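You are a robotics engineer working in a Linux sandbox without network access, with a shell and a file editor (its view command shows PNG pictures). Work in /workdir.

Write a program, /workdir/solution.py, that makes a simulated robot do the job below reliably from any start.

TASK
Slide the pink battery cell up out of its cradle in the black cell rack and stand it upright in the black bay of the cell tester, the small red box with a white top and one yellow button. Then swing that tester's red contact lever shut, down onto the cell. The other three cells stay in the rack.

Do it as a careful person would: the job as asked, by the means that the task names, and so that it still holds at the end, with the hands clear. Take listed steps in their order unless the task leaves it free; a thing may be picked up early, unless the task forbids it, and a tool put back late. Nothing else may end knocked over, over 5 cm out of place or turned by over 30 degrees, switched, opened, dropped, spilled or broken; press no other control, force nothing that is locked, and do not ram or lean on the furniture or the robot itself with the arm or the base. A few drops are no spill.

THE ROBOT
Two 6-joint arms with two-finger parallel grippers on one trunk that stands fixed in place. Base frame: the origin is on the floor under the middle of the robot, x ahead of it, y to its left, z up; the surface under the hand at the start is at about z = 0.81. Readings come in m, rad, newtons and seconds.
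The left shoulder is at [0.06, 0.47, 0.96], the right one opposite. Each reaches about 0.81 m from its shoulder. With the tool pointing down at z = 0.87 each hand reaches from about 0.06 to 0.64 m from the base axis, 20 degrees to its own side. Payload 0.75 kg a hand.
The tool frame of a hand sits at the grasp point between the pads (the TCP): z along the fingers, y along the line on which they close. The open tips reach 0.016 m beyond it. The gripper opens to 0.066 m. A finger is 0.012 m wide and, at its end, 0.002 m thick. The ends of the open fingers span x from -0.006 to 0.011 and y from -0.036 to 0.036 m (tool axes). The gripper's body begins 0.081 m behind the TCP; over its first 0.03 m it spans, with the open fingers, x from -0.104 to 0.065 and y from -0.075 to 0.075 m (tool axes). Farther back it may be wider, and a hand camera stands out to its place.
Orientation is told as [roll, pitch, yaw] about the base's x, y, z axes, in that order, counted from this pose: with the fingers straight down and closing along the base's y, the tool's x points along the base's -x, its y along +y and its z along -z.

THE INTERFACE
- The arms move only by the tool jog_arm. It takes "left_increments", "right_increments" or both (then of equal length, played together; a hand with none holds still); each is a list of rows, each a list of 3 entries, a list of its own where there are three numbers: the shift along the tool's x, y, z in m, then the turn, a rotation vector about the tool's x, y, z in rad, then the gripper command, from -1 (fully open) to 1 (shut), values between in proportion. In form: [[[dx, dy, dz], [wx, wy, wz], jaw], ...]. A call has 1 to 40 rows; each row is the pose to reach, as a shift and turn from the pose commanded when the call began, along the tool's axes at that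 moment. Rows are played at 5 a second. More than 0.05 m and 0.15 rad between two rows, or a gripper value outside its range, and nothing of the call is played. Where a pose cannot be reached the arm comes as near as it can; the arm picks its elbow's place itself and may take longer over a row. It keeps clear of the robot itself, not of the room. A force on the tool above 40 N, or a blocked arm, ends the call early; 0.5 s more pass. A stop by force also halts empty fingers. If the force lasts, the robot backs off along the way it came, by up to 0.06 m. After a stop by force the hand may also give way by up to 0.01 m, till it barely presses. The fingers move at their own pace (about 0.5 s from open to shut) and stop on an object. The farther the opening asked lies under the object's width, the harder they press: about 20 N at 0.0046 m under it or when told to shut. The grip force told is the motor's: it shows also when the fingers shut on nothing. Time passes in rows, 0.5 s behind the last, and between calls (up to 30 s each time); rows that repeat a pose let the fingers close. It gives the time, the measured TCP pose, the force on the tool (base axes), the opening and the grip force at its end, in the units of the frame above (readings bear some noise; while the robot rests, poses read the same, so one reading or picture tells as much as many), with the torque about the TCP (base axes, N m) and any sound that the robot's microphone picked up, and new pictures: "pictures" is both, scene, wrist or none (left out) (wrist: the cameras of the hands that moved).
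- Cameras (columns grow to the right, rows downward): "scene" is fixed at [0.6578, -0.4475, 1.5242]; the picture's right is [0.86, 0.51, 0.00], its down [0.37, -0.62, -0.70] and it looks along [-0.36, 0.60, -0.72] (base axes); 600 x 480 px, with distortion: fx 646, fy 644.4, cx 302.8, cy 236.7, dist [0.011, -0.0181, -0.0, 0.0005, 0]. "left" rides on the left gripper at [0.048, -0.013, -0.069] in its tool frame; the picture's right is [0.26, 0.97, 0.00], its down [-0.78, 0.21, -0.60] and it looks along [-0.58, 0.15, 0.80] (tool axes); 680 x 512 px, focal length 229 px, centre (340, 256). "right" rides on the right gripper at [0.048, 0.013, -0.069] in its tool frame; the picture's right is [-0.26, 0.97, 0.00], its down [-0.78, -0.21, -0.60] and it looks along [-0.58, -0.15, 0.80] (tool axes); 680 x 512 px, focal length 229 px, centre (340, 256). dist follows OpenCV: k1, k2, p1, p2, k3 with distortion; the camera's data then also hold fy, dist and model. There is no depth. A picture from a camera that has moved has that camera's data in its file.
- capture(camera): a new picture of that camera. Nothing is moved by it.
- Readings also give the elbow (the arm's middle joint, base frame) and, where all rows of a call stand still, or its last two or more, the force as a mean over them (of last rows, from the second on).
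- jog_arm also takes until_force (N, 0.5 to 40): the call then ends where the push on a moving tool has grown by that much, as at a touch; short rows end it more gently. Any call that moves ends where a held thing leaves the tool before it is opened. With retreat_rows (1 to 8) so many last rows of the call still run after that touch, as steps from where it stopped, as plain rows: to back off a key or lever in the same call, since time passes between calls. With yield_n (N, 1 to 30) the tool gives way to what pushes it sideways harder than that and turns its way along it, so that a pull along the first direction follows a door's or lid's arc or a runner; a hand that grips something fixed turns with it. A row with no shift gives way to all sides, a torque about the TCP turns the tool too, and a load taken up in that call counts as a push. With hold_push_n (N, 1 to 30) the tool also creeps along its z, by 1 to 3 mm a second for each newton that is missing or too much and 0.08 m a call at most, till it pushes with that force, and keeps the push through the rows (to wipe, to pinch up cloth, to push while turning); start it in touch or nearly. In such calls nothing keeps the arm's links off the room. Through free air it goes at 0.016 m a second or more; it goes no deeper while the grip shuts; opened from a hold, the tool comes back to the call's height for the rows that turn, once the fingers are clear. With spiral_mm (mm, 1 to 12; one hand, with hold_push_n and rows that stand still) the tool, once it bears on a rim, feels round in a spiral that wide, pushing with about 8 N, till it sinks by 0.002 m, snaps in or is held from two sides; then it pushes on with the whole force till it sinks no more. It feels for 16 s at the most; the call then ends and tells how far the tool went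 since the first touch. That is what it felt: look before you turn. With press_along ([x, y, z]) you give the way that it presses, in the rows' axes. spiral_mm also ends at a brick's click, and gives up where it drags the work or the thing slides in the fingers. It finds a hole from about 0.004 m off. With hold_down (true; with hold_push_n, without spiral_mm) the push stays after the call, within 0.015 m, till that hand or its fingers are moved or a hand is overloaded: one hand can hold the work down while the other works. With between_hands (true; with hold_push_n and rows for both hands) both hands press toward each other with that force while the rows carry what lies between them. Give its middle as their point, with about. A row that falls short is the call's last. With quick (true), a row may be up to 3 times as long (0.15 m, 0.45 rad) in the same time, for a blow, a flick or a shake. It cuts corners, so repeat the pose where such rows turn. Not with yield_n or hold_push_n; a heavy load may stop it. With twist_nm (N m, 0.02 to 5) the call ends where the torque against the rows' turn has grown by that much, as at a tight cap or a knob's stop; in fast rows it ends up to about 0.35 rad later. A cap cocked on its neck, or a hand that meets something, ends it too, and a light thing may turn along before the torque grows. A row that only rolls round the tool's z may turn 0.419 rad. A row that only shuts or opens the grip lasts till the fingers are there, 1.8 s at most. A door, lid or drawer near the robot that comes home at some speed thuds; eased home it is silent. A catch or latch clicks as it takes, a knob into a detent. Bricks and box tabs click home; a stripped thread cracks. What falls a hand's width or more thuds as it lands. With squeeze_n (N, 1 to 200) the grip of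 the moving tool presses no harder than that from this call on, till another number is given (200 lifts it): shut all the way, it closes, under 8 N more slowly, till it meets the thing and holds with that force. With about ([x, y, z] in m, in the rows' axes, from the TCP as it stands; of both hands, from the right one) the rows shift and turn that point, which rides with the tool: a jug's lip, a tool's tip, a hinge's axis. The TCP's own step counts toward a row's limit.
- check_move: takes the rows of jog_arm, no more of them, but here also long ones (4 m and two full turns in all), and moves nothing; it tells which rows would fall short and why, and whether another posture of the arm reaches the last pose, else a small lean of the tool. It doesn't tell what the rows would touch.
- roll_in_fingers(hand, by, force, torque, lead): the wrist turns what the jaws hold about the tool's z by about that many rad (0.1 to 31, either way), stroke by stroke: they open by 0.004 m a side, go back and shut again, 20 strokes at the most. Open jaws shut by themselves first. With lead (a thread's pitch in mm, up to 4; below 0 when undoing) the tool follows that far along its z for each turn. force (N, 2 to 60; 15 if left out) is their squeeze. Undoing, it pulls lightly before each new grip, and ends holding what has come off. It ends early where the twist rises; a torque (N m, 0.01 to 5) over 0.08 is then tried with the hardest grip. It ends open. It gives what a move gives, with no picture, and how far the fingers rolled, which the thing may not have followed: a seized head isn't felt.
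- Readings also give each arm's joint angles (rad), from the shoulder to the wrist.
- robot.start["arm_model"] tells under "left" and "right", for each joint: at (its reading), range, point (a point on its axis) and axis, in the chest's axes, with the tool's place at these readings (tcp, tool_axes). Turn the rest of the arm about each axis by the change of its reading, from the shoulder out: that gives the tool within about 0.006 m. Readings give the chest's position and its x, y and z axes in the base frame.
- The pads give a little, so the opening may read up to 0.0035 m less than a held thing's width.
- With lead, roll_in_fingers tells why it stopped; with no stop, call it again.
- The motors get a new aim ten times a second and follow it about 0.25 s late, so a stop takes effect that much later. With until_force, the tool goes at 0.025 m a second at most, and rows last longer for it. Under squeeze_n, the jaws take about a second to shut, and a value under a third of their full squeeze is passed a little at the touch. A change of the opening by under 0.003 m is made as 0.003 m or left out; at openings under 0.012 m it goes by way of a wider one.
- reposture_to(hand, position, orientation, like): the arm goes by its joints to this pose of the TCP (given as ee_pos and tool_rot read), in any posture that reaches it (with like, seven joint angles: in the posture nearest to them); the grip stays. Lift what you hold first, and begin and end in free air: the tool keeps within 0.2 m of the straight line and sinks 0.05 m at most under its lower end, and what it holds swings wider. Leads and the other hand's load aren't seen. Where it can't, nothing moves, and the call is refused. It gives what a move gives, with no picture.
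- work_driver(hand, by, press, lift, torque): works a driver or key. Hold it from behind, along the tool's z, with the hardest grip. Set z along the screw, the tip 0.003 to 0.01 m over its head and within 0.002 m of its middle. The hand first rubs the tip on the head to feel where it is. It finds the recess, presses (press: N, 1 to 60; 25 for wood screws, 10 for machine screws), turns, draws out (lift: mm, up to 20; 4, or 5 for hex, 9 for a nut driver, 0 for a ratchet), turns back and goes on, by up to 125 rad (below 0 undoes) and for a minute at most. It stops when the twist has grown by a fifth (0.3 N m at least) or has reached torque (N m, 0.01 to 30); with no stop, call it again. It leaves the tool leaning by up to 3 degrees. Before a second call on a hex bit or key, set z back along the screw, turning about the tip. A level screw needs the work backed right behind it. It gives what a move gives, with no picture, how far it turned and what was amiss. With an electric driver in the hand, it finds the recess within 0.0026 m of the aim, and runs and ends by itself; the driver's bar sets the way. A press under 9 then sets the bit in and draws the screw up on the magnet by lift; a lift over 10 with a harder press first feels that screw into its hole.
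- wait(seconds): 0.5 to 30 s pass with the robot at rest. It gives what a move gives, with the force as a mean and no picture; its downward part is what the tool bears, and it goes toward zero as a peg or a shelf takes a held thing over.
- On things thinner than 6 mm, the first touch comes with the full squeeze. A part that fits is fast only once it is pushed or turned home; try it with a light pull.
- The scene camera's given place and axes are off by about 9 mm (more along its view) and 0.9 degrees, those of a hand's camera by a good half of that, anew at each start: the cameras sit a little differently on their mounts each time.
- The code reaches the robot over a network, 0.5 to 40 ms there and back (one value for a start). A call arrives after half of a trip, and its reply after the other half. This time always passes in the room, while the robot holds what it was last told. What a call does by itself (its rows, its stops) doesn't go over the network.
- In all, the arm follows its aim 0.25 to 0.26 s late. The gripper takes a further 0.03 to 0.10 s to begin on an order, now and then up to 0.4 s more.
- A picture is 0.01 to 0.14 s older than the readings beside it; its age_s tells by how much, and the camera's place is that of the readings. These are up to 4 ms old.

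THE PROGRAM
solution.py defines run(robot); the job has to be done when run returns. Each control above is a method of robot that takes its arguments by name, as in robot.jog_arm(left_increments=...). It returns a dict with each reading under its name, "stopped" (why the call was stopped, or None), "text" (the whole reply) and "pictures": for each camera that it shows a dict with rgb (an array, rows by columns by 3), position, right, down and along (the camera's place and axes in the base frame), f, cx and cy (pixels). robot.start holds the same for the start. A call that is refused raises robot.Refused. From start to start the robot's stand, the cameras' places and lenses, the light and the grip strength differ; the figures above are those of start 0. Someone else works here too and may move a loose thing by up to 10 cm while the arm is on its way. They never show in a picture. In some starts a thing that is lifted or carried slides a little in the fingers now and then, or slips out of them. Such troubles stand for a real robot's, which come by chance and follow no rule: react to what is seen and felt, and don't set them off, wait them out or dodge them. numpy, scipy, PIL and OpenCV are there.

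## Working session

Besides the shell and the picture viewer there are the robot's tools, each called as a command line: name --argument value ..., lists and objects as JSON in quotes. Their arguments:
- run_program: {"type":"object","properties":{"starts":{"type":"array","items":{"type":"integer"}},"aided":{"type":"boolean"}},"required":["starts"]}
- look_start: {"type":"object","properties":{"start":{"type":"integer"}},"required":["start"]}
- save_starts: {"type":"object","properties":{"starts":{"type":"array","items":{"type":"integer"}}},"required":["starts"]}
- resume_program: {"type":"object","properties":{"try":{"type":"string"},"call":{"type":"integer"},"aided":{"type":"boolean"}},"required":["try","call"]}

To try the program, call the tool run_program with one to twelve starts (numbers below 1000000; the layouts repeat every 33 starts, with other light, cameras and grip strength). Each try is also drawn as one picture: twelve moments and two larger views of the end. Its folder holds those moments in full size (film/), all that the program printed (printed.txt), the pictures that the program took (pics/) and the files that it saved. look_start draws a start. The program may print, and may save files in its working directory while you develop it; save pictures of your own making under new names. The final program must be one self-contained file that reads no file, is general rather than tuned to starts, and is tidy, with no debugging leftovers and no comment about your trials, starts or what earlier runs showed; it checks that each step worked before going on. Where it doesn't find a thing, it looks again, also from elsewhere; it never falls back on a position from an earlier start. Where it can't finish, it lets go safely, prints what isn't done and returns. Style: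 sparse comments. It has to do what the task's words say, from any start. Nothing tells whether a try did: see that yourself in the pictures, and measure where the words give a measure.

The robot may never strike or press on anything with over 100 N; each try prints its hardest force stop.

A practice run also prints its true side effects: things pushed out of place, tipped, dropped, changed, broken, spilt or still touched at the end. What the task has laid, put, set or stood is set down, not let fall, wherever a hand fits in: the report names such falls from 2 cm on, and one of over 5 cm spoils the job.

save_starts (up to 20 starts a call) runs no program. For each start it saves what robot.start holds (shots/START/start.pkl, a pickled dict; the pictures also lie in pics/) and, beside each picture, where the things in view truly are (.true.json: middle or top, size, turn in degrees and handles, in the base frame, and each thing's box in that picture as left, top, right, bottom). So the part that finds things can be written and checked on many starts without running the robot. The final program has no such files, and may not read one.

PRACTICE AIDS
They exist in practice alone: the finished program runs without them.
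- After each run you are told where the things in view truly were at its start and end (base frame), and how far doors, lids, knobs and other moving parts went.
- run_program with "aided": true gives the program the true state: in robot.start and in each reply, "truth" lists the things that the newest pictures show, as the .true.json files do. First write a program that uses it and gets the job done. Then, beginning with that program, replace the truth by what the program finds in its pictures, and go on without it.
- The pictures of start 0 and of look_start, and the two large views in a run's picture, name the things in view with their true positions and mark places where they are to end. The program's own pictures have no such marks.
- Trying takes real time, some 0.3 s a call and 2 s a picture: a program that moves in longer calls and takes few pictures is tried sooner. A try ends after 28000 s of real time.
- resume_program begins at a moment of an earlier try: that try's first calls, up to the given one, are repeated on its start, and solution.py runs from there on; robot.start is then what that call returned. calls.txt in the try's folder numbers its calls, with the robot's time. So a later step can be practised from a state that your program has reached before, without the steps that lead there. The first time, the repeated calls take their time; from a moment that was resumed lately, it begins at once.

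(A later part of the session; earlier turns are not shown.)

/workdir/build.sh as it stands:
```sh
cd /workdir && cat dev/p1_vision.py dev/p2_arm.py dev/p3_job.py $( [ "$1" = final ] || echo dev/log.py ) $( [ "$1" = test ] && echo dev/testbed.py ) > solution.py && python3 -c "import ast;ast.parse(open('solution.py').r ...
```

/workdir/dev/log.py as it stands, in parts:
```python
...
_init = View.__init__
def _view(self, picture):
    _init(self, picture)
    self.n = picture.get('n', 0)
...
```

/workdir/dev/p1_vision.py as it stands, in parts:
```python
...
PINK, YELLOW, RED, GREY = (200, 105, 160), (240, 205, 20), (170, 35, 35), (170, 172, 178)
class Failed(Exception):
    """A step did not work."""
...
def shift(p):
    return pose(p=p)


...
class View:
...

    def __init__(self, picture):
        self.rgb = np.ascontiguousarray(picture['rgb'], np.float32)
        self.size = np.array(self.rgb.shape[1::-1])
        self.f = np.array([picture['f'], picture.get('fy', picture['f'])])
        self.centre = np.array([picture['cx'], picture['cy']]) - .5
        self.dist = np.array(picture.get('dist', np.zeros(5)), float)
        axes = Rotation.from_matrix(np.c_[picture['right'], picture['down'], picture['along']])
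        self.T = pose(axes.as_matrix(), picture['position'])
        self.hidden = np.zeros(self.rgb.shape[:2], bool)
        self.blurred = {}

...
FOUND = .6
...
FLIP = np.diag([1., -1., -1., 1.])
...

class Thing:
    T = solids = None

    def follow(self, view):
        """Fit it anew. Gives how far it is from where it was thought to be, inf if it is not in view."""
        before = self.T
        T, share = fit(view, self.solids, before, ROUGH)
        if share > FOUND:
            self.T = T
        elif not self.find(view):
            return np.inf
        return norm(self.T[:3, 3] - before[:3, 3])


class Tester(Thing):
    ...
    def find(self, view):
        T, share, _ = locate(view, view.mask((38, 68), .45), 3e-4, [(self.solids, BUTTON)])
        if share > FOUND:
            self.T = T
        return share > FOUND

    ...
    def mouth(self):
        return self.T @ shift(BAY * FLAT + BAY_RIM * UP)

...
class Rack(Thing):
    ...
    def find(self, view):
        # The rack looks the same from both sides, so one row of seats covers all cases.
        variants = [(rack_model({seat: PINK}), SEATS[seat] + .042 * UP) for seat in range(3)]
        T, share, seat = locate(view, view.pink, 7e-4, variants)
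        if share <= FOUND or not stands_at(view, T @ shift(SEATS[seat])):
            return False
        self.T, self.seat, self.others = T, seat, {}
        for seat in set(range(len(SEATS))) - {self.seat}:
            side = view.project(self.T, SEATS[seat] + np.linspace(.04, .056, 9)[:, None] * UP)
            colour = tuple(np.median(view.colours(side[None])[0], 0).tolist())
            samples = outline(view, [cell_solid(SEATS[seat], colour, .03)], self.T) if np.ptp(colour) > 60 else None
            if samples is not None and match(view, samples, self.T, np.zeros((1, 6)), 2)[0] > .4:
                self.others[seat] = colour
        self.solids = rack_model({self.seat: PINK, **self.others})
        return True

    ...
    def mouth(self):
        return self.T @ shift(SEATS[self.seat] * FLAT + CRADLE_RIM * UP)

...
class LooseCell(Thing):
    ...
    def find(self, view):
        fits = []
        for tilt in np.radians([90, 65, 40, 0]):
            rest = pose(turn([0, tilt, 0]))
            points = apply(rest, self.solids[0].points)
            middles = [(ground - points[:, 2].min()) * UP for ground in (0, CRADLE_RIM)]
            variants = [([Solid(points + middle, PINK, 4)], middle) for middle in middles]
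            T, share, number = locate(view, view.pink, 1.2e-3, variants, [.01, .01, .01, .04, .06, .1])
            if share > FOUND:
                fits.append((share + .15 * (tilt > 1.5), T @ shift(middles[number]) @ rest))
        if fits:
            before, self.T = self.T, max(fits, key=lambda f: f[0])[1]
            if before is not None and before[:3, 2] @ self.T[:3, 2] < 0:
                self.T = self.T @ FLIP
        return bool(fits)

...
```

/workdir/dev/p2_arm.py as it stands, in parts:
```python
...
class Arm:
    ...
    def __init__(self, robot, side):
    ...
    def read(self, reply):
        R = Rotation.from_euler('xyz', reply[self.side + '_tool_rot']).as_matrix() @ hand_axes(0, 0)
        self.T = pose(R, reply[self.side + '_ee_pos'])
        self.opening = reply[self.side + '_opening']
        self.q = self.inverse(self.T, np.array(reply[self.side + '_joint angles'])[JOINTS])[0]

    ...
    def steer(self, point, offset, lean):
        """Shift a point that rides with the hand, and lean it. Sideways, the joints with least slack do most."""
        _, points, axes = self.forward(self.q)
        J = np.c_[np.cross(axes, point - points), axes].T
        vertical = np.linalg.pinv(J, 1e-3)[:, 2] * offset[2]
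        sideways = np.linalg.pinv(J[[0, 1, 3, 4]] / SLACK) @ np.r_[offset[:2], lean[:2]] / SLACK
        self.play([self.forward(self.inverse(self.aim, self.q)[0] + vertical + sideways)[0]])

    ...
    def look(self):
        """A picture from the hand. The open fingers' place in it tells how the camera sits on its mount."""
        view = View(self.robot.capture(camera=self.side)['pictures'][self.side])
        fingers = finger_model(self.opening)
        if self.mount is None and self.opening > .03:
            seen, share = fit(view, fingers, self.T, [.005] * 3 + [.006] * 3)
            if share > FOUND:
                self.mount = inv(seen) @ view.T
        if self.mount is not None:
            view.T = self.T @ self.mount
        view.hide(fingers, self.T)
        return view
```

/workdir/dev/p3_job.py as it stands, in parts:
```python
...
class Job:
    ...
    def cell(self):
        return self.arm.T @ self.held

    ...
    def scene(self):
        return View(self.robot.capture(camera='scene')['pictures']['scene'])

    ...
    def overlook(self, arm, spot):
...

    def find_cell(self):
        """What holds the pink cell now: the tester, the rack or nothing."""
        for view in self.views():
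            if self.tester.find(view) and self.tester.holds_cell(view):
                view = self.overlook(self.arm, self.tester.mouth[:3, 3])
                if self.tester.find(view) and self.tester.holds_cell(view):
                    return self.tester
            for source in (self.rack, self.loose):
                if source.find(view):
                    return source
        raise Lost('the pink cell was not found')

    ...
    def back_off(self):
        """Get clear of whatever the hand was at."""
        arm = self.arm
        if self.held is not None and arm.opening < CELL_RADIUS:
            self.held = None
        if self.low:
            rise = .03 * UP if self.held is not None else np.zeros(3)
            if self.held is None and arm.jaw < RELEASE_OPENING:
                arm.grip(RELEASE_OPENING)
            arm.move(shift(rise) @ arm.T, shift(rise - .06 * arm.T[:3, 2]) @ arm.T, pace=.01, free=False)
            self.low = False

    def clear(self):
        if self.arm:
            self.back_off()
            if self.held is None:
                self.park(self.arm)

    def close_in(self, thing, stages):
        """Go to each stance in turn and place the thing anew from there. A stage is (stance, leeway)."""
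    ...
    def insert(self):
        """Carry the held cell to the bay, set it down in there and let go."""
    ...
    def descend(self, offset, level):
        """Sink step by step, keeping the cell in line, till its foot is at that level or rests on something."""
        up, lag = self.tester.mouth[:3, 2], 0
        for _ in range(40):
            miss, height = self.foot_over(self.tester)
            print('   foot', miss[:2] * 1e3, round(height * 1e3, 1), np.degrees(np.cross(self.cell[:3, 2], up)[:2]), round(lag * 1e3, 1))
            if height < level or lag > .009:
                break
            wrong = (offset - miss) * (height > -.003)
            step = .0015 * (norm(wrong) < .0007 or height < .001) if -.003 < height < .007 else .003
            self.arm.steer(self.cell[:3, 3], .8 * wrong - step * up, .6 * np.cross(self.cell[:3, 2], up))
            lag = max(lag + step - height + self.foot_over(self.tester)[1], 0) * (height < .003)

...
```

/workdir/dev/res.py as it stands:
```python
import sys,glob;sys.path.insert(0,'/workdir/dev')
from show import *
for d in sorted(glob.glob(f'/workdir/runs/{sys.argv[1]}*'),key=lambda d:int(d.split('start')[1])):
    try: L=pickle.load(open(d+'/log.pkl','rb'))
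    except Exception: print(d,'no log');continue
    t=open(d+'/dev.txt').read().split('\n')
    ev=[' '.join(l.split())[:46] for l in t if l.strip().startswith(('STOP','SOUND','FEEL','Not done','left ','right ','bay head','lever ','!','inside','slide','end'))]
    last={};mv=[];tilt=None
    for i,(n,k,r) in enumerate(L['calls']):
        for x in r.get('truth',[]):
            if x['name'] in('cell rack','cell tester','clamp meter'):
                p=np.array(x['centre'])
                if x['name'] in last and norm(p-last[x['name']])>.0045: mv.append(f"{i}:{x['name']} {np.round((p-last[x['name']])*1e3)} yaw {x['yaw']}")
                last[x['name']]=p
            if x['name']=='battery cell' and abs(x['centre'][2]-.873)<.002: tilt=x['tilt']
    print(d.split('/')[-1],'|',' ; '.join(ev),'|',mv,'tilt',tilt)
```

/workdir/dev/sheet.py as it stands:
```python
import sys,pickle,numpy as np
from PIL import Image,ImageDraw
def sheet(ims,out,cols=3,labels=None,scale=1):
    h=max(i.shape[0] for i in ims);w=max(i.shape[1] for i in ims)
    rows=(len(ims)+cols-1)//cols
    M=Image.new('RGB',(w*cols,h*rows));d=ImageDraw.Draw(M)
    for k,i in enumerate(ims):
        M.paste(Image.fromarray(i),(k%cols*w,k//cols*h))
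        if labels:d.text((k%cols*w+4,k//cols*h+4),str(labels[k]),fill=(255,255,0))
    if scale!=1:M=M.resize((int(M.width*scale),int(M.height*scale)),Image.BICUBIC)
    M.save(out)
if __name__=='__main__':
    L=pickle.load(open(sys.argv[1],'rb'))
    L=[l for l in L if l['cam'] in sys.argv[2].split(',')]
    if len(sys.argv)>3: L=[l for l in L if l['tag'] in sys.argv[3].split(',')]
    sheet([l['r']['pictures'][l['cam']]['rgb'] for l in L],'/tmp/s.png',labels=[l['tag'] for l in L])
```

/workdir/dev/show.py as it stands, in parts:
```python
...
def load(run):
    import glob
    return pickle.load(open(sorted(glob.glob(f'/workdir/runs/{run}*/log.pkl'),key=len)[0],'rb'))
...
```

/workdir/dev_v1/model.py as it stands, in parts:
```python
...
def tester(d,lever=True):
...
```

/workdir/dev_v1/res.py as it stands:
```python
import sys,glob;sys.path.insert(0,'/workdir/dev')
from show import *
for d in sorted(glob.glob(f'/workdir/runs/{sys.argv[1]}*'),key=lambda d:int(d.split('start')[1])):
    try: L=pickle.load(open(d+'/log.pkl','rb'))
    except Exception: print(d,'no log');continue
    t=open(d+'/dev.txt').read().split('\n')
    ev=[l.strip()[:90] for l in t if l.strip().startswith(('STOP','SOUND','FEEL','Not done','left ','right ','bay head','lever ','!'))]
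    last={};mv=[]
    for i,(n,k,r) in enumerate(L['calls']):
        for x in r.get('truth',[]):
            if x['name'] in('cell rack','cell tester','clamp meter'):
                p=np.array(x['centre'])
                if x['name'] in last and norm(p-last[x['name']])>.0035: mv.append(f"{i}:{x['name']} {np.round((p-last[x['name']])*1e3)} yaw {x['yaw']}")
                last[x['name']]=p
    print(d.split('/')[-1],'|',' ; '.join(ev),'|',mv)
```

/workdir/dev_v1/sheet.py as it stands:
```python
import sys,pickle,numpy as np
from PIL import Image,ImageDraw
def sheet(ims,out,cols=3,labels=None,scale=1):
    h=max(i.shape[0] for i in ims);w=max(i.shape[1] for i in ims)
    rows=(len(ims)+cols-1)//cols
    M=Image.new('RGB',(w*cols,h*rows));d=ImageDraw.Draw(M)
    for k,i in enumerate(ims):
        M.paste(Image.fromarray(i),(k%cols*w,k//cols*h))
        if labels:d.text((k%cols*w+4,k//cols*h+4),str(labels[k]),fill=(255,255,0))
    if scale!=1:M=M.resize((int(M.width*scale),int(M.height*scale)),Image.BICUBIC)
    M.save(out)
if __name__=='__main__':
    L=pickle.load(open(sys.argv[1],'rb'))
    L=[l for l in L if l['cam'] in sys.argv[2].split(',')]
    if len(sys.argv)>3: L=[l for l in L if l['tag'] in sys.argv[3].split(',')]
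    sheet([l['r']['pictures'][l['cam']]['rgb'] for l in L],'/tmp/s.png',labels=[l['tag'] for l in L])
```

```bash
cd /workdir && python3 dev/res.py 023 | cut -c1-600; echo; awk '/bay heading/{c++} c>=1' runs/023_start25/dev.txt | cut -c1-110 | head -40; echo == 43; awk '/bay heading/{c++} c>=1' runs/023_start43/dev.txt | cut -c1-110 | head -75
```

```text
023_start25 | left 0 70 ; bay heading 0 1.5 ; inside? [ 0.5 -0.9] -22.5 ; lever left -12 66 0.2 ; lever angle 2 | [] tilt 0
023_start42 | right 16 70 ; slide 22 -14.7 ; ! the cell slid in the fingers ; right 16 70 ; bay heading 12 0.0 ; ! the cell tester is not where it was ; bay heading 12 0.0 ; inside? [ 0.5 -0.2] -22.2 ; lever right 4 62 0.0 ; lever angle 2 | [] tilt 0
023_start43 | left 0 70 ; bay heading 4 0.3 ; inside? [ 0.3 -0.4] 0.5 ; inside? [-0.3 0.1] 3.1 ; inside? [-1.4 -0.6] -0.1 ; inside? [ 2. -0.6] -19.7 ; lever left -8 62 0.0 ; lever angle 2 | [] tilt 0

bay heading 0 1.5
18 move l [480.1 -15.5 923.6] err [-3.3  1.1 -3.8] 0.5 deg F [-9.2, 21.0, 2.3] q 1.19 1.01
19 near [-0.2 -0.2  0.4] [-0.6 -0.3]
19 fit 13 0.87 [-14.3 -12.6  -7. ] [-2.3 -0.3 -2.9]
20 move l [527.5 -23.8 914.4] err [ 0.4 -0.6 -2.2] 0.3 deg F [-13.0, 21.0, 3.2] q 0.96 0.95
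21 near [ 0.5 -0.2  0.5] [-0.6 -0.6]
21 fit 13 0.82 [-0.7 -0.3 -1.9] [0.1 0.2 0.1]
   foot [0.8 0.1] 9.8 [-0.2  0.1] 0.0
   foot [0.7 0.4] 5.7 [-0.3 -0. ] 0.0
   foot [ 1.1 -0.7] 6.3 [-0.   0.1] 0.0
   foot [ 0.8 -1.2] 6.3 [ 0.2 -0. ] 0.0
   foot [0.2 0. ] 6.3 [0.1 0.2] 0.0
   foot [-0.   0.3] 4.6 [0.  0.1] 0.0
   foot [-0.   0.6] 3.6 [0.1 0. ] 0.0
28 near [ 0.4 -0.3  0.6] [ 0.4 -0.5]
28 fit 13 0.82 [0.5 0.8 0.4] [ 0.1 -0.2  0.1]
   foot [-0.2 -0.1] 3.3 [ 0.3 -0.2] 0.0
   foot [-0.4 -0.1] 1.6 [ 0.5 -0.2] 0.0
   foot [ 0.1 -0.1] 2.5 [0.2 0.1] 2.4
   foot [ 0.  -0.6] 2.2 [0.2 0.2] 3.6
   foot [-0.2 -0. ] -0.7 [0. 0.] 2.2
   foot [ 0.2 -0.1] -1.3 [0.1 0. ] 3.1
   foot [-0.  -0.8] -2.4 [0.1 0.1] 3.5
   foot [-0.2 -0.6] -4.7 [ 0.1 -0. ] 2.7
   foot [-0.4 -0.1] -8.7 [-0. -0.] 1.8
   foot [-0.9  1.5] -15.5 [-0.5 -0.3] 0.0
   foot [-1.1  2. ] -17.8 [-0.6 -0.4] 0.7
   foot [0.3 0.5] -17.4 [0.4 0.3] 4.1
   foot [-0.1  1. ] -22.8 [-0.1  0.1] 1.7
41 fit 13 0.84 [-0.6  1.8 -0.4] [-0.1  0.2 -0. ]
   inside? [ 0.5 -0.9] -22.5
43 move l [482.8 -26.2 885.2] err [-0.1 -0.7 -4.7] 0.5 deg F [11.8, -22.4, -8.4] q 1.11 1.01
44 fit 13 0.87 [-0.4  0.9  0.7] [-0.1 -0.2 -0.2]
lever left -12 66 0.2
45 move l [473.6  41.8 923.9] err [ 0.6 -1.1  1.2] 0.2 deg F [8.0, -15.6, -7.3] q 1.66 0.72
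46 fit 13 0.92 [ 1.1 -3.9  3.6] [0.1 1.3 0.1]
47 move l [526.2  29.7 950.9] err [ 0.7 -1.3  0.2] 0.1 deg F [-11.3, 14.3, 2.9] q 1.43 0.63
48 move l [527.7 -28.2 932.8] err [-0.7  0.7 -1.1] 0.3 deg F [-10.8, 17.6, 3.9] q 1.14 0.70
50 move l [478.8 -16.7 943.9] err [-2.1 -0.4 -2.5] 0.4 deg F [11.3, -18.8, -5.4] q 1.36 0.75
51 fit 13 0.84 [-2.  -0.4 -5.4] [ 0.2 -0.   0.3]
== 43
bay heading 4 0.3
19 move l [469.8  17.2 919.6] err [-0.5 -1.3 -2.1] 0.6 deg F [-8.3, 19.9, 4.6] q 1.30 1.09
20 near [-1.2 -0.3 -0.4] [-2.8 -0.6]
20 fit 13 0.82 [ -8.8 -10.9  -4.2] [-1.1  0.4 -1.8]
21 move l [522.7  13.3 914. ] err [ 0.6  1.1 -2.1] 0.7 deg F [-12.3, 19.8, 3.4] q 1.11 1.02
22 near [-0.6 -0.  -0. ] [0.4 0.3]
22 fit 13 0.80 [-0.1  2.  -0.6] [0.2 0.  0.3]
   foot [ 0.5 -0. ] 8.3 [-0.2 -0.3] 0.0
   foot [1.  0.3] 7.4 [ 0.3 -0.3] 0.0
   foot [ 2.3 -0.7] 7.0 [0.2 0.3] 0.0
   foot [ 1.9 -0.1] 4.5 [0.4 0.3] 0.0
   foot [0.5 0.1] 2.5 [0.4 0.1] 0.0
27 near [-0.4  0.1 -0.4] [-0.8  0.6]
27 fit 13 0.83 [-0.7  0.2 -0.9] [-0.   0.1 -0.3]
   foot [ 1.  -0.4] 3.6 [0.4 0.2] 0.0
   foot [-0.3 -0. ] 2.9 [-0.1  0.1] 0.0
   foot [-0.8  0.2] 1.4 [-0.2 -0. ] 0.0
   foot [-0.7 -0.1] 1.4 [0.3 0.1] 0.0
   foot [-0.8 -0.1] 1.4 [-0.1 -0. ] 0.0
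   foot [-0.8 -0. ] 1.3 [-0.2 -0. ] 0.0
   foot [-0.8 -0.1] 1.3 [-0.2 -0. ] 0.0
   foot [-0.6 -0.2] 1.3 [0. 0.] 0.0
   foot [-0.3 -0.2] 1.3 [0.  0.1] 1.5
   foot [ 0.1 -0.4] 1.2 [-0.   0.2] 2.9
   foot [ 0.3 -0.5] 1.1 [-0.   0.2] 4.3
   foot [ 0.5 -0.6] 1.1 [-0.   0.2] 5.8
   foot [ 0.6 -1. ] 1.0 [0.2 0.3] 5.7
   foot [ 0.6 -1. ] 1.0 [0.3 0.2] 5.7
   foot [ 0.7 -0.9] 1.0 [0.3 0.2] 5.7
   foot [ 0.7 -1. ] 1.0 [0.3 0.1] 5.7
   foot [ 0.7 -1. ] 1.0 [0.3 0.1] 7.2
   foot [ 0.7 -0.8] 1.0 [0.3 0.1] 8.7
   foot [ 0.7 -0.5] 1.0 [0.1 0.5] 10.2
46 fit 13 0.85 [ 0.6 -0.   0.3] [-0.  -0.1  0.2]
   inside? [ 0.3 -0.4] 0.5
47 move l [522.5  14.6 913.9] err [ 0.3  2.9 -6.5] 0.6 deg F [10.1, -17.2, -8.9] q 1.13 1.03
   foot [0.2 3.1] 4.6 [-0.5 -0. ] 0.0
   foot [0.2 3.1] 4.4 [-0.4 -0. ] 0.0
   foot [0.1 2.6] 4.3 [-0.3 -0.1] 0.0
   foot [0.2 1. ] 4.2 [-0.2 -0.2] 0.0
   foot [-0.2  0. ] 4.3 [-0.1 -0.1] 0.0
   foot [-0.2 -0.6] 4.6 [ 0.1 -0.1] 0.0
   foot [-0.8 -1.9] 5.0 [0.3 0.1] 0.0
   foot [-0.8 -2.2] 5.0 [0.4 0.1] 0.0
   foot [-0.4 -1.9] 5.5 [0.2 0.2] 0.0
   foot [-0.6  0.3] 3.5 [-0.1  0.2] 0.0
57 near [-0.6 -0.   0. ] [1.7 0.2]
57 fit 13 0.84 [-0.1  1.   0. ] [ 0.1  0.1 -0.2]
   foot [-0.7 -0.8] 3.4 [0.  0.3] 0.0
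   foot [-0.9  0.9] 2.1 [-0.5 -0.1] 0.0
   foot [0.1 1.1] 2.7 [-0.3 -0.1] 0.6
   foot [ 0.7 -0. ] 4.6 [0.1 0.1] 2.6
   foot [ 0.9 -0.1] 5.0 [0.1 0.2] 0.0
   foot [ 0.9 -0.2] 4.8 [0.2 0.2] 0.0
   foot [ 0.5 -0. ] 4.4 [0.1 0. ] 0.0
   foot [ 0.5 -0. ] 4.4 [0.1 0. ] 0.0
   foot [ 0.6 -0.1] 4.4 [0.3 0. ] 0.0
   foot [-0.4 -0.9] 4.5 [0.5 0.1] 0.0
   foot [-0.6  0. ] 2.9 [ 0.1 -0.1] 0.0
   foot [-0.7  0.3] 2.9 [-0.1 -0.2] 1.5
   foot [-0.6  0.3] 2.9 [-0.1 -0. ] 1.5
   foot [-0.7  0.2] 2.8 [-0.2 -0.1] 2.9
   foot [-0.1 -1.2] 2.8 [ 0.1 -0.1] 2.9
   foot [ 0.4 -0.9] 2.8 [ 0.1 -0.1] 2.9
   foot [0.9 0.5] 3.9 [0.2 0.2] 4.0
   foot [0.9 0.8] 4.1 [0.2 0.2] 0.0
   foot [0.8 0. ] 3.8 [0.2 0.2] 0.0
   foot [ 0.8 -0. ] 3.8 [0.3 0.3] 0.0
   foot [0.1 0.7] 2.4 [-0.2  0.2] 0.0
   foot [-0.9  0.7] 1.2 [-0.3 -0.2] 0.0
   foot [-0.9  0.4] 1.0 [-0.3 -0.2] 0.0
   foot [-0.7 -0.5] 1.3 [ 0.  -0.3] 0.3
   foot [-0.7 -0.6] 1.3 [ 0.  -0.2] 0.3
   foot [-0.  -1.3] 2.5 [0.1 0.1] 1.5
   foot [ 0.3 -1.5] 2.9 [0.2 0.2] 1.9
```

```bash
cd /workdir && grep -v '   foot' runs/023_start42/dev.txt | cut -c1-120 | sed -n 10,50p
```

```text
10 move r [452.1  61.2 908.5] err [-0.3 -0.1 -5.4] 0.6 deg F [-6.7, -16.7, 5.2] q 1.25 0.80
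11 fit 13 0.87 [-0.9 -2.6 -4.4] [-0.6  0.3 -0.3]
12 move r [485.   69.4 859.6] err [-0.4 -0.1 -5. ] 0.4 deg F [-10.6, -18.0, 5.3] q 1.08 0.76
13 move r [485.   69.4 859.6] err [-0.6 -0.6 -4.8] 0.5 deg F [10.3, 21.2, -10.3] q 1.08 0.76
14 move r [485.   69.4 859.6] err [-0.4 -0.6 -5.2] 0.6 deg F [6.3, 13.9, -8.8] q 1.08 0.76
15 fit 13 0.87 [ 0.8 -0.2  0.5] [ 0.  -0.1  0. ]
16 move r [512.6  76.9 857.8] err [1.3 1.5 4.5] 0.3 deg F [-12.7, -21.1, 6.1] q 0.91 0.73
17 move r [512.6  76.9 857.8] err [-0.2 -0.  -1.1] 0.4 deg F [3.0, 1.2, 4.1] q 0.92 0.74
18 fit 13 0.76 [-0.7  0.   0.6] [-0.1  0.1 -0.1]
19 move r [513.9  77.6 855.4] err [0.1 0.6 0.9] 0.3 deg F [-13.4, -20.4, 6.2] q 0.90 0.73
21 move r [514.8  79.3 888.1] err [-0.7  0.2 -7.3] 0.8 deg F [9.6, 18.6, -10.0] q 0.90 0.73
slide 22 -14.7
22 fit 11 0.75 [0.6 0.4 0.3] [0.1 0.1 0. ]
23 move r [514.1  79.5 871.8] err [-0.2 -1.5 -0.6] 0.4 deg F [-6.2, -9.6, 6.1] q 0.90 0.74
! the cell slid in the fingers
25 move r [459.9  62.7 892.4] err [-0.7 -1.1 -2.1] 0.4 deg F [9.9, 20.5, -7.6] q 1.21 0.80
26 move r [441.2  37.7 990. ] err [-2.1 -1.1 -0.3] 0.1 deg F [9.7, 18.0, -5.0] q 1.34 0.82
27 move r [ 320. -380. 1070.] err [-4.3 -2.   6.3] 1.9 deg F [1.6, 3.5, -8.0] q 2.11 1.19
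29 move r [ 465.3   36.4 1002.8] err [ 0.3  0.5 -8.7] 1.2 deg F [-13.7, -19.0, -3.8] q 1.10 0.72
30 fit 13 0.43 [-17.7  -9.6 -15.5] [1.5 0.2 1.5]
right 16 70
31 move r [452.3  60.4 908.1] err [-0.   0.4 -4.1] 0.6 deg F [-6.2, -16.9, 4.9] q 1.26 0.80
32 fit 13 0.81 [-1.4 -2.3 -4. ] [-0.9  0.5 -0.5]
33 move r [485.   69.4 859.8] err [-0.2  0.4 -3. ] 0.2 deg F [-10.4, -18.4, 6.5] q 1.08 0.76
34 fit 13 0.78 [0.6 0.3 0.1] [ 0.5 -0.2  1.5]
35 move r [512.5  76.3 857.6] err [-0.5  1.  -2.8] 0.4 deg F [-12.6, -21.1, 6.9] q 0.92 0.73
36 move r [512.5  76.3 857.6] err [-0.1 -1.8 -6. ] 0.7 deg F [11.8, 23.2, -10.6] q 0.95 0.72
37 move r [512.5  76.3 857.6] err [0.8 1.  3.1] 0.2 deg F [0.9, -0.3, -6.5] q 0.92 0.73
38 fit 13 0.69 [ 0.1 -0.2  0.5] [ 0.  -0.3 -0.4]
39 move r [514.2  76.9 855. ] err [0.8 0.9 2.5] 0.5 deg F [-4.2, -5.9, 5.2] q 0.92 0.72
40 move r [514.2  76.9 855. ] err [ 0.5  0.1 -1.5] 0.4 deg F [-6.4, -12.7, 5.3] q 0.92 0.72
42 move r [514.6  76.7 885. ] err [-0.9 -1.4 -7.8] 0.7 deg F [12.3, 20.7, -10.2] q 0.94 0.72
43 near [-0.3 -0.1  0.6] [0.7 0.2]
43 fit 11 0.74 [-1.6 -1.4  0.3] [-0.4  0.6 -0.6]
44 move r [513.8  75.3 885.4] err [-0.8  0.2 -4.1] 0.1 deg F [11.6, 17.1, -9.7] q 0.94 0.72
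45 near [-0.2 -0.1  0.5] [0.2 0.2]
45 fit 11 0.76 [-0.1 -0.   0. ] [ 0.  -0.1 -0. ]
bay heading 12 0.0
46 move r [489.5 -56.4 926.3] err [-1.6 -0.9 -0.6] 0.5 deg F [8.5, 15.0, -6.7] q 1.68 0.74
47 near [-1.1  0.1  0.1] [-0.9  0.5]
47 fit 13 0.23 [ 21.5 -13.6   2.9] [0.9 2.4 1.1]
```

```bash
cd /workdir && grep -v '   foot' runs/023_start42/dev.txt | cut -c1-120 | sed -n '1,9p;50,62p'; python3 dev/show.py 023_start42 30,47 full; python3 - <<'E'
import sys;sys.path.insert(0,'/workdir/dev')
from show import *
L=load('023_start42')
for nt in L['notes']:
    if len(nt['solids'])==13 and tuple(nt['solids'][0][1])==RED: print(nt['view']['n'],np.round(nt['guess'][:3,3],3),np.round(nt['T'][:3,3],3),round(nt['share'],2))
E
```

```text
1 fit 4 0.85 [ 2.5  0.6 -3.9] [ 0.1 -0.2 -0.7]
2 fit 4 0.99 [ 3.  -0.2 -5.4] [ 0.2 -0.1 -0.3]
4 move r [ 320. -380. 1070.] err [-3.5 -1.2  1.7] 0.8 deg F [9.1, 6.6, 6.6] q 2.11 1.19
5 move l [ 438.9  123.3 1003.2] err [-0.4  0.4 -7.1] 0.8 deg F [1.6, -4.3, 6.2] q 1.57 0.92
6 fit 13 0.96 [-20.1 -23.5 -28.9] [ 2.5 -0.7 -3.1]
right 16 70
7 move l [ 320.  380. 1070.] err [-3.2  1.5  4. ] 1.4 deg F [9.7, -6.0, 5.5] q 2.11 1.19
8 move r [ 456.7   15.4 1003.2] err [ -0.4   1.8 -13.1] 1.4 deg F [-14.0, -19.2, -5.6] q 1.05 0.90
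9 fit 13 0.96 [-10.  -5.   9.] [-2.   1.1  3.2]
47 fit 13 0.23 [ 21.5 -13.6   2.9] [0.9 2.4 1.1]
! the cell tester is not where it was
48 move r [432.9 -69.3 976.3] err [-0.3 -2.   1.5] 0.3 deg F [8.1, 13.6, -5.5] q 1.83 0.81
bay heading 12 0.0
49 move r [ 431.5  -87.5 1003.2] err [-0.5 -2.1  0.1] 0.7 deg F [-8.4, -11.0, -2.8] q 1.45 0.99
50 near [-0.9  0.1 -0.4] [-2.6  0.6]
50 fit 13 0.96 [0.2 3.8 2.3] [ 0.5 -0.5  0.3]
51 move r [467.9 -84.4 912.1] err [-0.7 -2.4 -2.2] 0.5 deg F [1.5, 1.9, 4.3] q 1.84 0.77
52 near [-0.6  0.1  0.4] [-0.9  0.6]
52 fit 13 0.92 [-0.1 -5.1 -2.7] [-0.7  0.4 -0.6]
53 move r [527.5 -75.2 908.2] err [-0.4  0.9 -0.7] 0.4 deg F [-9.3, -11.4, 3.0] q 1.63 0.66
54 near [-0.4  0.1  0.4] [0.2 0.5]
54 fit 13 0.78 [-0.3  1.   0.7] [0.3 0.  0.3]
[1, 2, 3, 6, 9, 11, 15, 18, 22, 28, 30, 32, 34, 38, 43, 45, 47, 50, 52, 54, 57, 76, 79, 81, 86]
6 [ 0.59  -0.07   0.825] [ 0.571 -0.093  0.796] 0.96
30 [ 0.59  -0.07   0.824] [ 0.573 -0.08   0.809] 0.43
47 [ 0.59  -0.07   0.824] [ 0.612 -0.083  0.828] 0.23
50 [ 0.567 -0.101  0.807] [ 0.568 -0.097  0.81 ] 0.96
52 [ 0.568 -0.097  0.81 ] [ 0.568 -0.102  0.807] 0.92
54 [ 0.568 -0.102  0.807] [ 0.567 -0.101  0.808] 0.78
57 [ 0.567 -0.101  0.808] [ 0.567 -0.102  0.807] 0.75
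76 [ 0.567 -0.102  0.807] [ 0.568 -0.102  0.808] 0.7
79 [ 0.568 -0.102  0.808] [ 0.568 -0.102  0.807] 0.86
81 [ 0.568 -0.102  0.807] [ 0.567 -0.1    0.808] 0.92
86 [ 0.567 -0.1    0.808] [ 0.567 -0.101  0.808] 0.91
```

View /tmp/s.png

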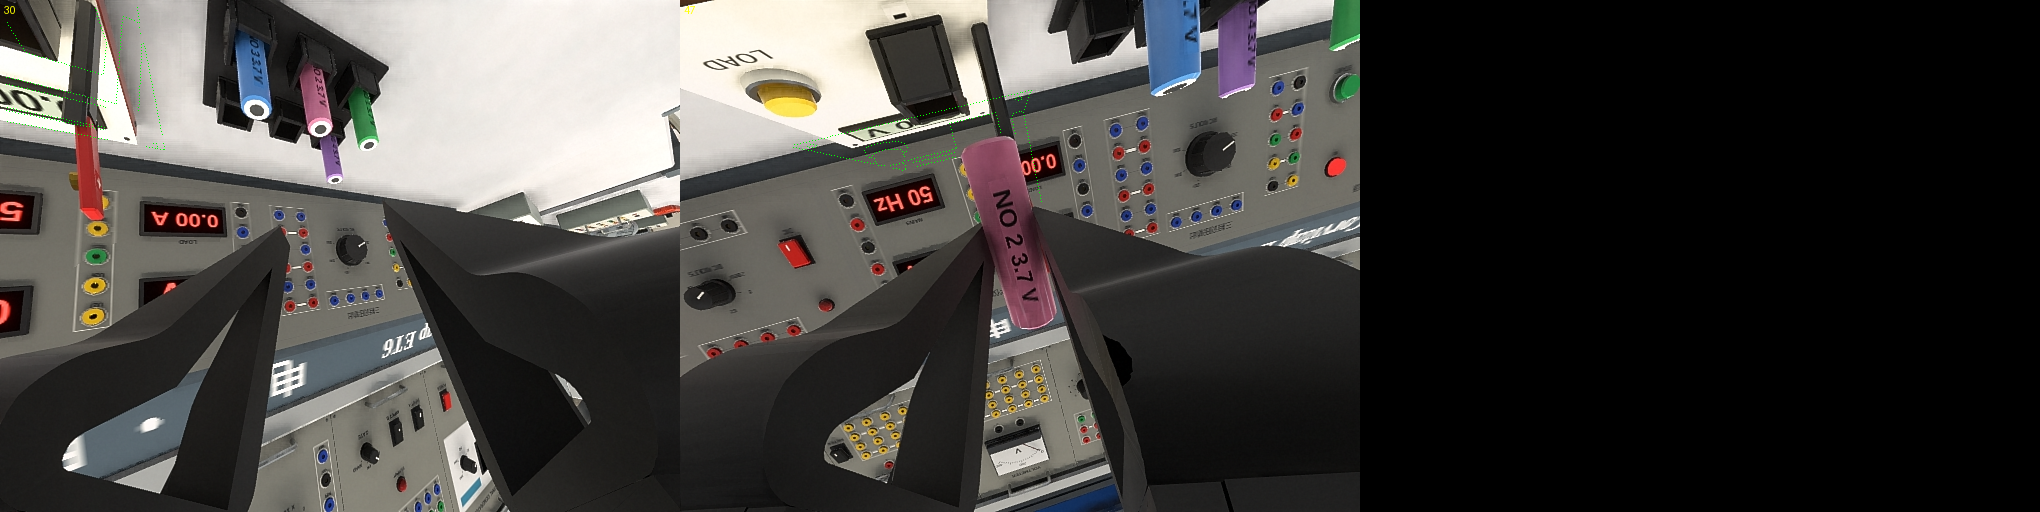

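```bash
cd /workdir && python3 - <<'E'
def rep(a,b):
    global s
    assert s.count(a)==1,a
    s=s.replace(a,b)
s=open('dev/p1_vision.py').read()
rep('''    def __init__(self, picture):
        self.rgb =''','''    def __init__(self, picture, from_hand=False):
        self.from_hand = from_hand
        self.rgb =''')
rep('''class Thing:
    T = solids = None
''','''class Thing:
    T = solids = None
    exact = False

    def place(self, T, view):
        self.T, self.exact = T, view.from_hand
''')
rep('''        if share > FOUND:
            self.T = T
        elif''','''        if share > FOUND:
            self.place(T, view)
        elif''')
rep('''        if share > FOUND:
            self.T = T
        return share''','''        if share > FOUND:
            self.place(T, view)
        return share''')
rep('''        self.T, self.seat, self.others = T, seat, {}
''','''        self.place(T, view)
        self.seat, self.others = seat, {}
''')
rep('''            before, self.T = self.T, max(fits, key=lambda f: f[0])[1]
            if before is not None and before[:3, 2] @ self.T[:3, 2] < 0:
                self.T = self.T @ FLIP
''','''            T = max(fits, key=lambda f: f[0])[1]
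            self.place(T @ FLIP if self.T is not None and self.T[:3, 2] @ T[:3, 2] < 0 else T, view)
''')
open('dev/p1_vision.py','w').write(s)
s=open('dev/p2_arm.py').read()
rep("['pictures'][self.side])","['pictures'][self.side], from_hand=True)")
open('dev/p2_arm.py','w').write(s)
s=open('dev/log.py').read()
rep('''def _view(self, picture):
    _init(self, picture)''','''def _view(self, picture, **kw):
    _init(self, picture, **kw)''')
open('dev/log.py','w').write(s)
s=open('dev/p3_job.py').read()
rep('''        if self.low:
            way = [self.cell @ shift([-.045, 0, .004]) @ inv(self.held)]
        else:
            way = []
            if np.isinf(tester.follow(self.overlook(arm, tester.mouth[:3, 3]))):
                tester.find(self.scene())
''','''        if self.low and tester.exact:
            way = [self.cell @ shift([-.045, 0, .004]) @ inv(self.held)]
        else:
            way = []
            self.sight_tester(arm)
''')
rep('''            self.back_off()
            if np.isinf(tester.follow(self.overlook(arm, tester.mouth[:3, 3]))):
                tester.find(self.scene())

''','''            self.sight_tester(arm)

''')
rep('''    def find_cell(self):''','''    def sight_tester(self, arm):
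        self.back_off()
        for _ in range(2):
            if self.tester.follow(self.overlook(arm, self.tester.mouth[:3, 3])) < np.inf:
                return
            self.tester.find(self.scene())
        raise Failed(f'the {self.tester.name} is not seen from the hand')

    def find_cell(self):''')
rep('''            step = .0015 * (norm(wrong) < .0007 or height < .001) if -.003 < height < .007 else .003
            self.arm.steer(self.cell[:3, 3], .8 * wrong - step * up, .6 * np.cross(self.cell[:3, 2], up))
''','''            step = np.clip(.003 - 2 * norm(wrong), .0005, .002) if -.003 < height < .007 else .003
            self.arm.steer(self.cell[:3, 3], .7 * wrong - step * up, .4 * np.cross(self.cell[:3, 2], up))
''')
open('dev/p3_job.py','w').write(s)
E
sh build.sh; sed -n '/^class Job/,$p' dev/p3_job.py | sed -n '/def insert/,/def seat_cell/p'
```

```text
    def insert(self):
        """Carry the held cell to the bay, set it down in there and let go."""
        arm, tester = self.arm, self.tester
        cost, heading = self.bay_stance(arm, inv(self.held))
        print('bay heading', heading, round(cost, 1))
        if cost > REGRIP or self.misses > 1:
            self.lay_down()
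            raise Failed('no grip on the cell suits the bay')

        def at(back=0., up=0.):
            return facing(tester.mouth, heading, back, up) @ inv(self.held)

        if self.low and tester.exact:
            way = [self.cell @ shift([-.045, 0, .004]) @ inv(self.held)]
        else:
            way = []
            self.sight_tester(arm)
        self.close_in(tester, [(lambda: way + [at(.06, .012)], .035), (lambda: [at(.025, .012), at(0, .01)], .008)])
        ahead = facing(tester.mouth, heading)[:3, 0]
        if not any(self.enter(offset * ahead) for offset in BAY_SEARCH):
            self.known, self.misses = False, self.misses + 1
            raise Failed('the cell did not go into the bay')
        self.held = None
        arm.grip(RELEASE_OPENING)
        arm.move(shift(.006 * UP - .045 * ahead) @ arm.T, pace=.008, free=False)
        view = self.look()
        if np.isinf(tester.follow(view)) or not tester.holds_cell(view):
            raise Failed('the cell did not stay in the bay')

    def enter(self, offset):
        """Lower the cell that far off the bay's middle. Tells whether it reached the floor."""
        arm, tester = self.arm, self.tester
        for _ in range(3):
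            height = self.foot_over(tester)[1]
            if height < .004:
                arm.move(shift((.011 - height) * tester.mouth[:3, 2]) @ arm.T, pace=.004, free=False)
        for level in (.004, .001 - BAY_DEPTH):
            self.descend(offset, level)
            if tester.follow(self.look()) > .008:
                raise Failed(f'the {tester.name} is not where it was')
        miss, height = self.foot_over(tester)
        print('   inside?', miss[:2] * 1e3, round(height * 1e3, 1))
        return norm(miss) < .007 and height < .007 - BAY_DEPTH

    def descend(self, offset, level):
        """Sink step by step, keeping the cell in line, till its foot is at that level or rests on something."""
        up, lag = self.tester.mouth[:3, 2], 0
        for _ in range(40):
            miss, height = self.foot_over(self.tester)
            print('   foot', miss[:2] * 1e3, round(height * 1e3, 1), np.degrees(np.cross(self.cell[:3, 2], up)[:2]), round(lag * 1e3, 1))
            if height < level or lag > .009:
                break
            wrong = (offset - miss) * (height > -.003)
            step = np.clip(.003 - 2 * norm(wrong), .0005, .002) if -.003 < height < .007 else .003
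            self.arm.steer(self.cell[:3, 3], .7 * wrong - step * up, .4 * np.cross(self.cell[:3, 2], up))
            lag = max(lag + step - height + self.foot_over(self.tester)[1], 0) * (height < .003)

    def seat_cell(self, attempt):
```

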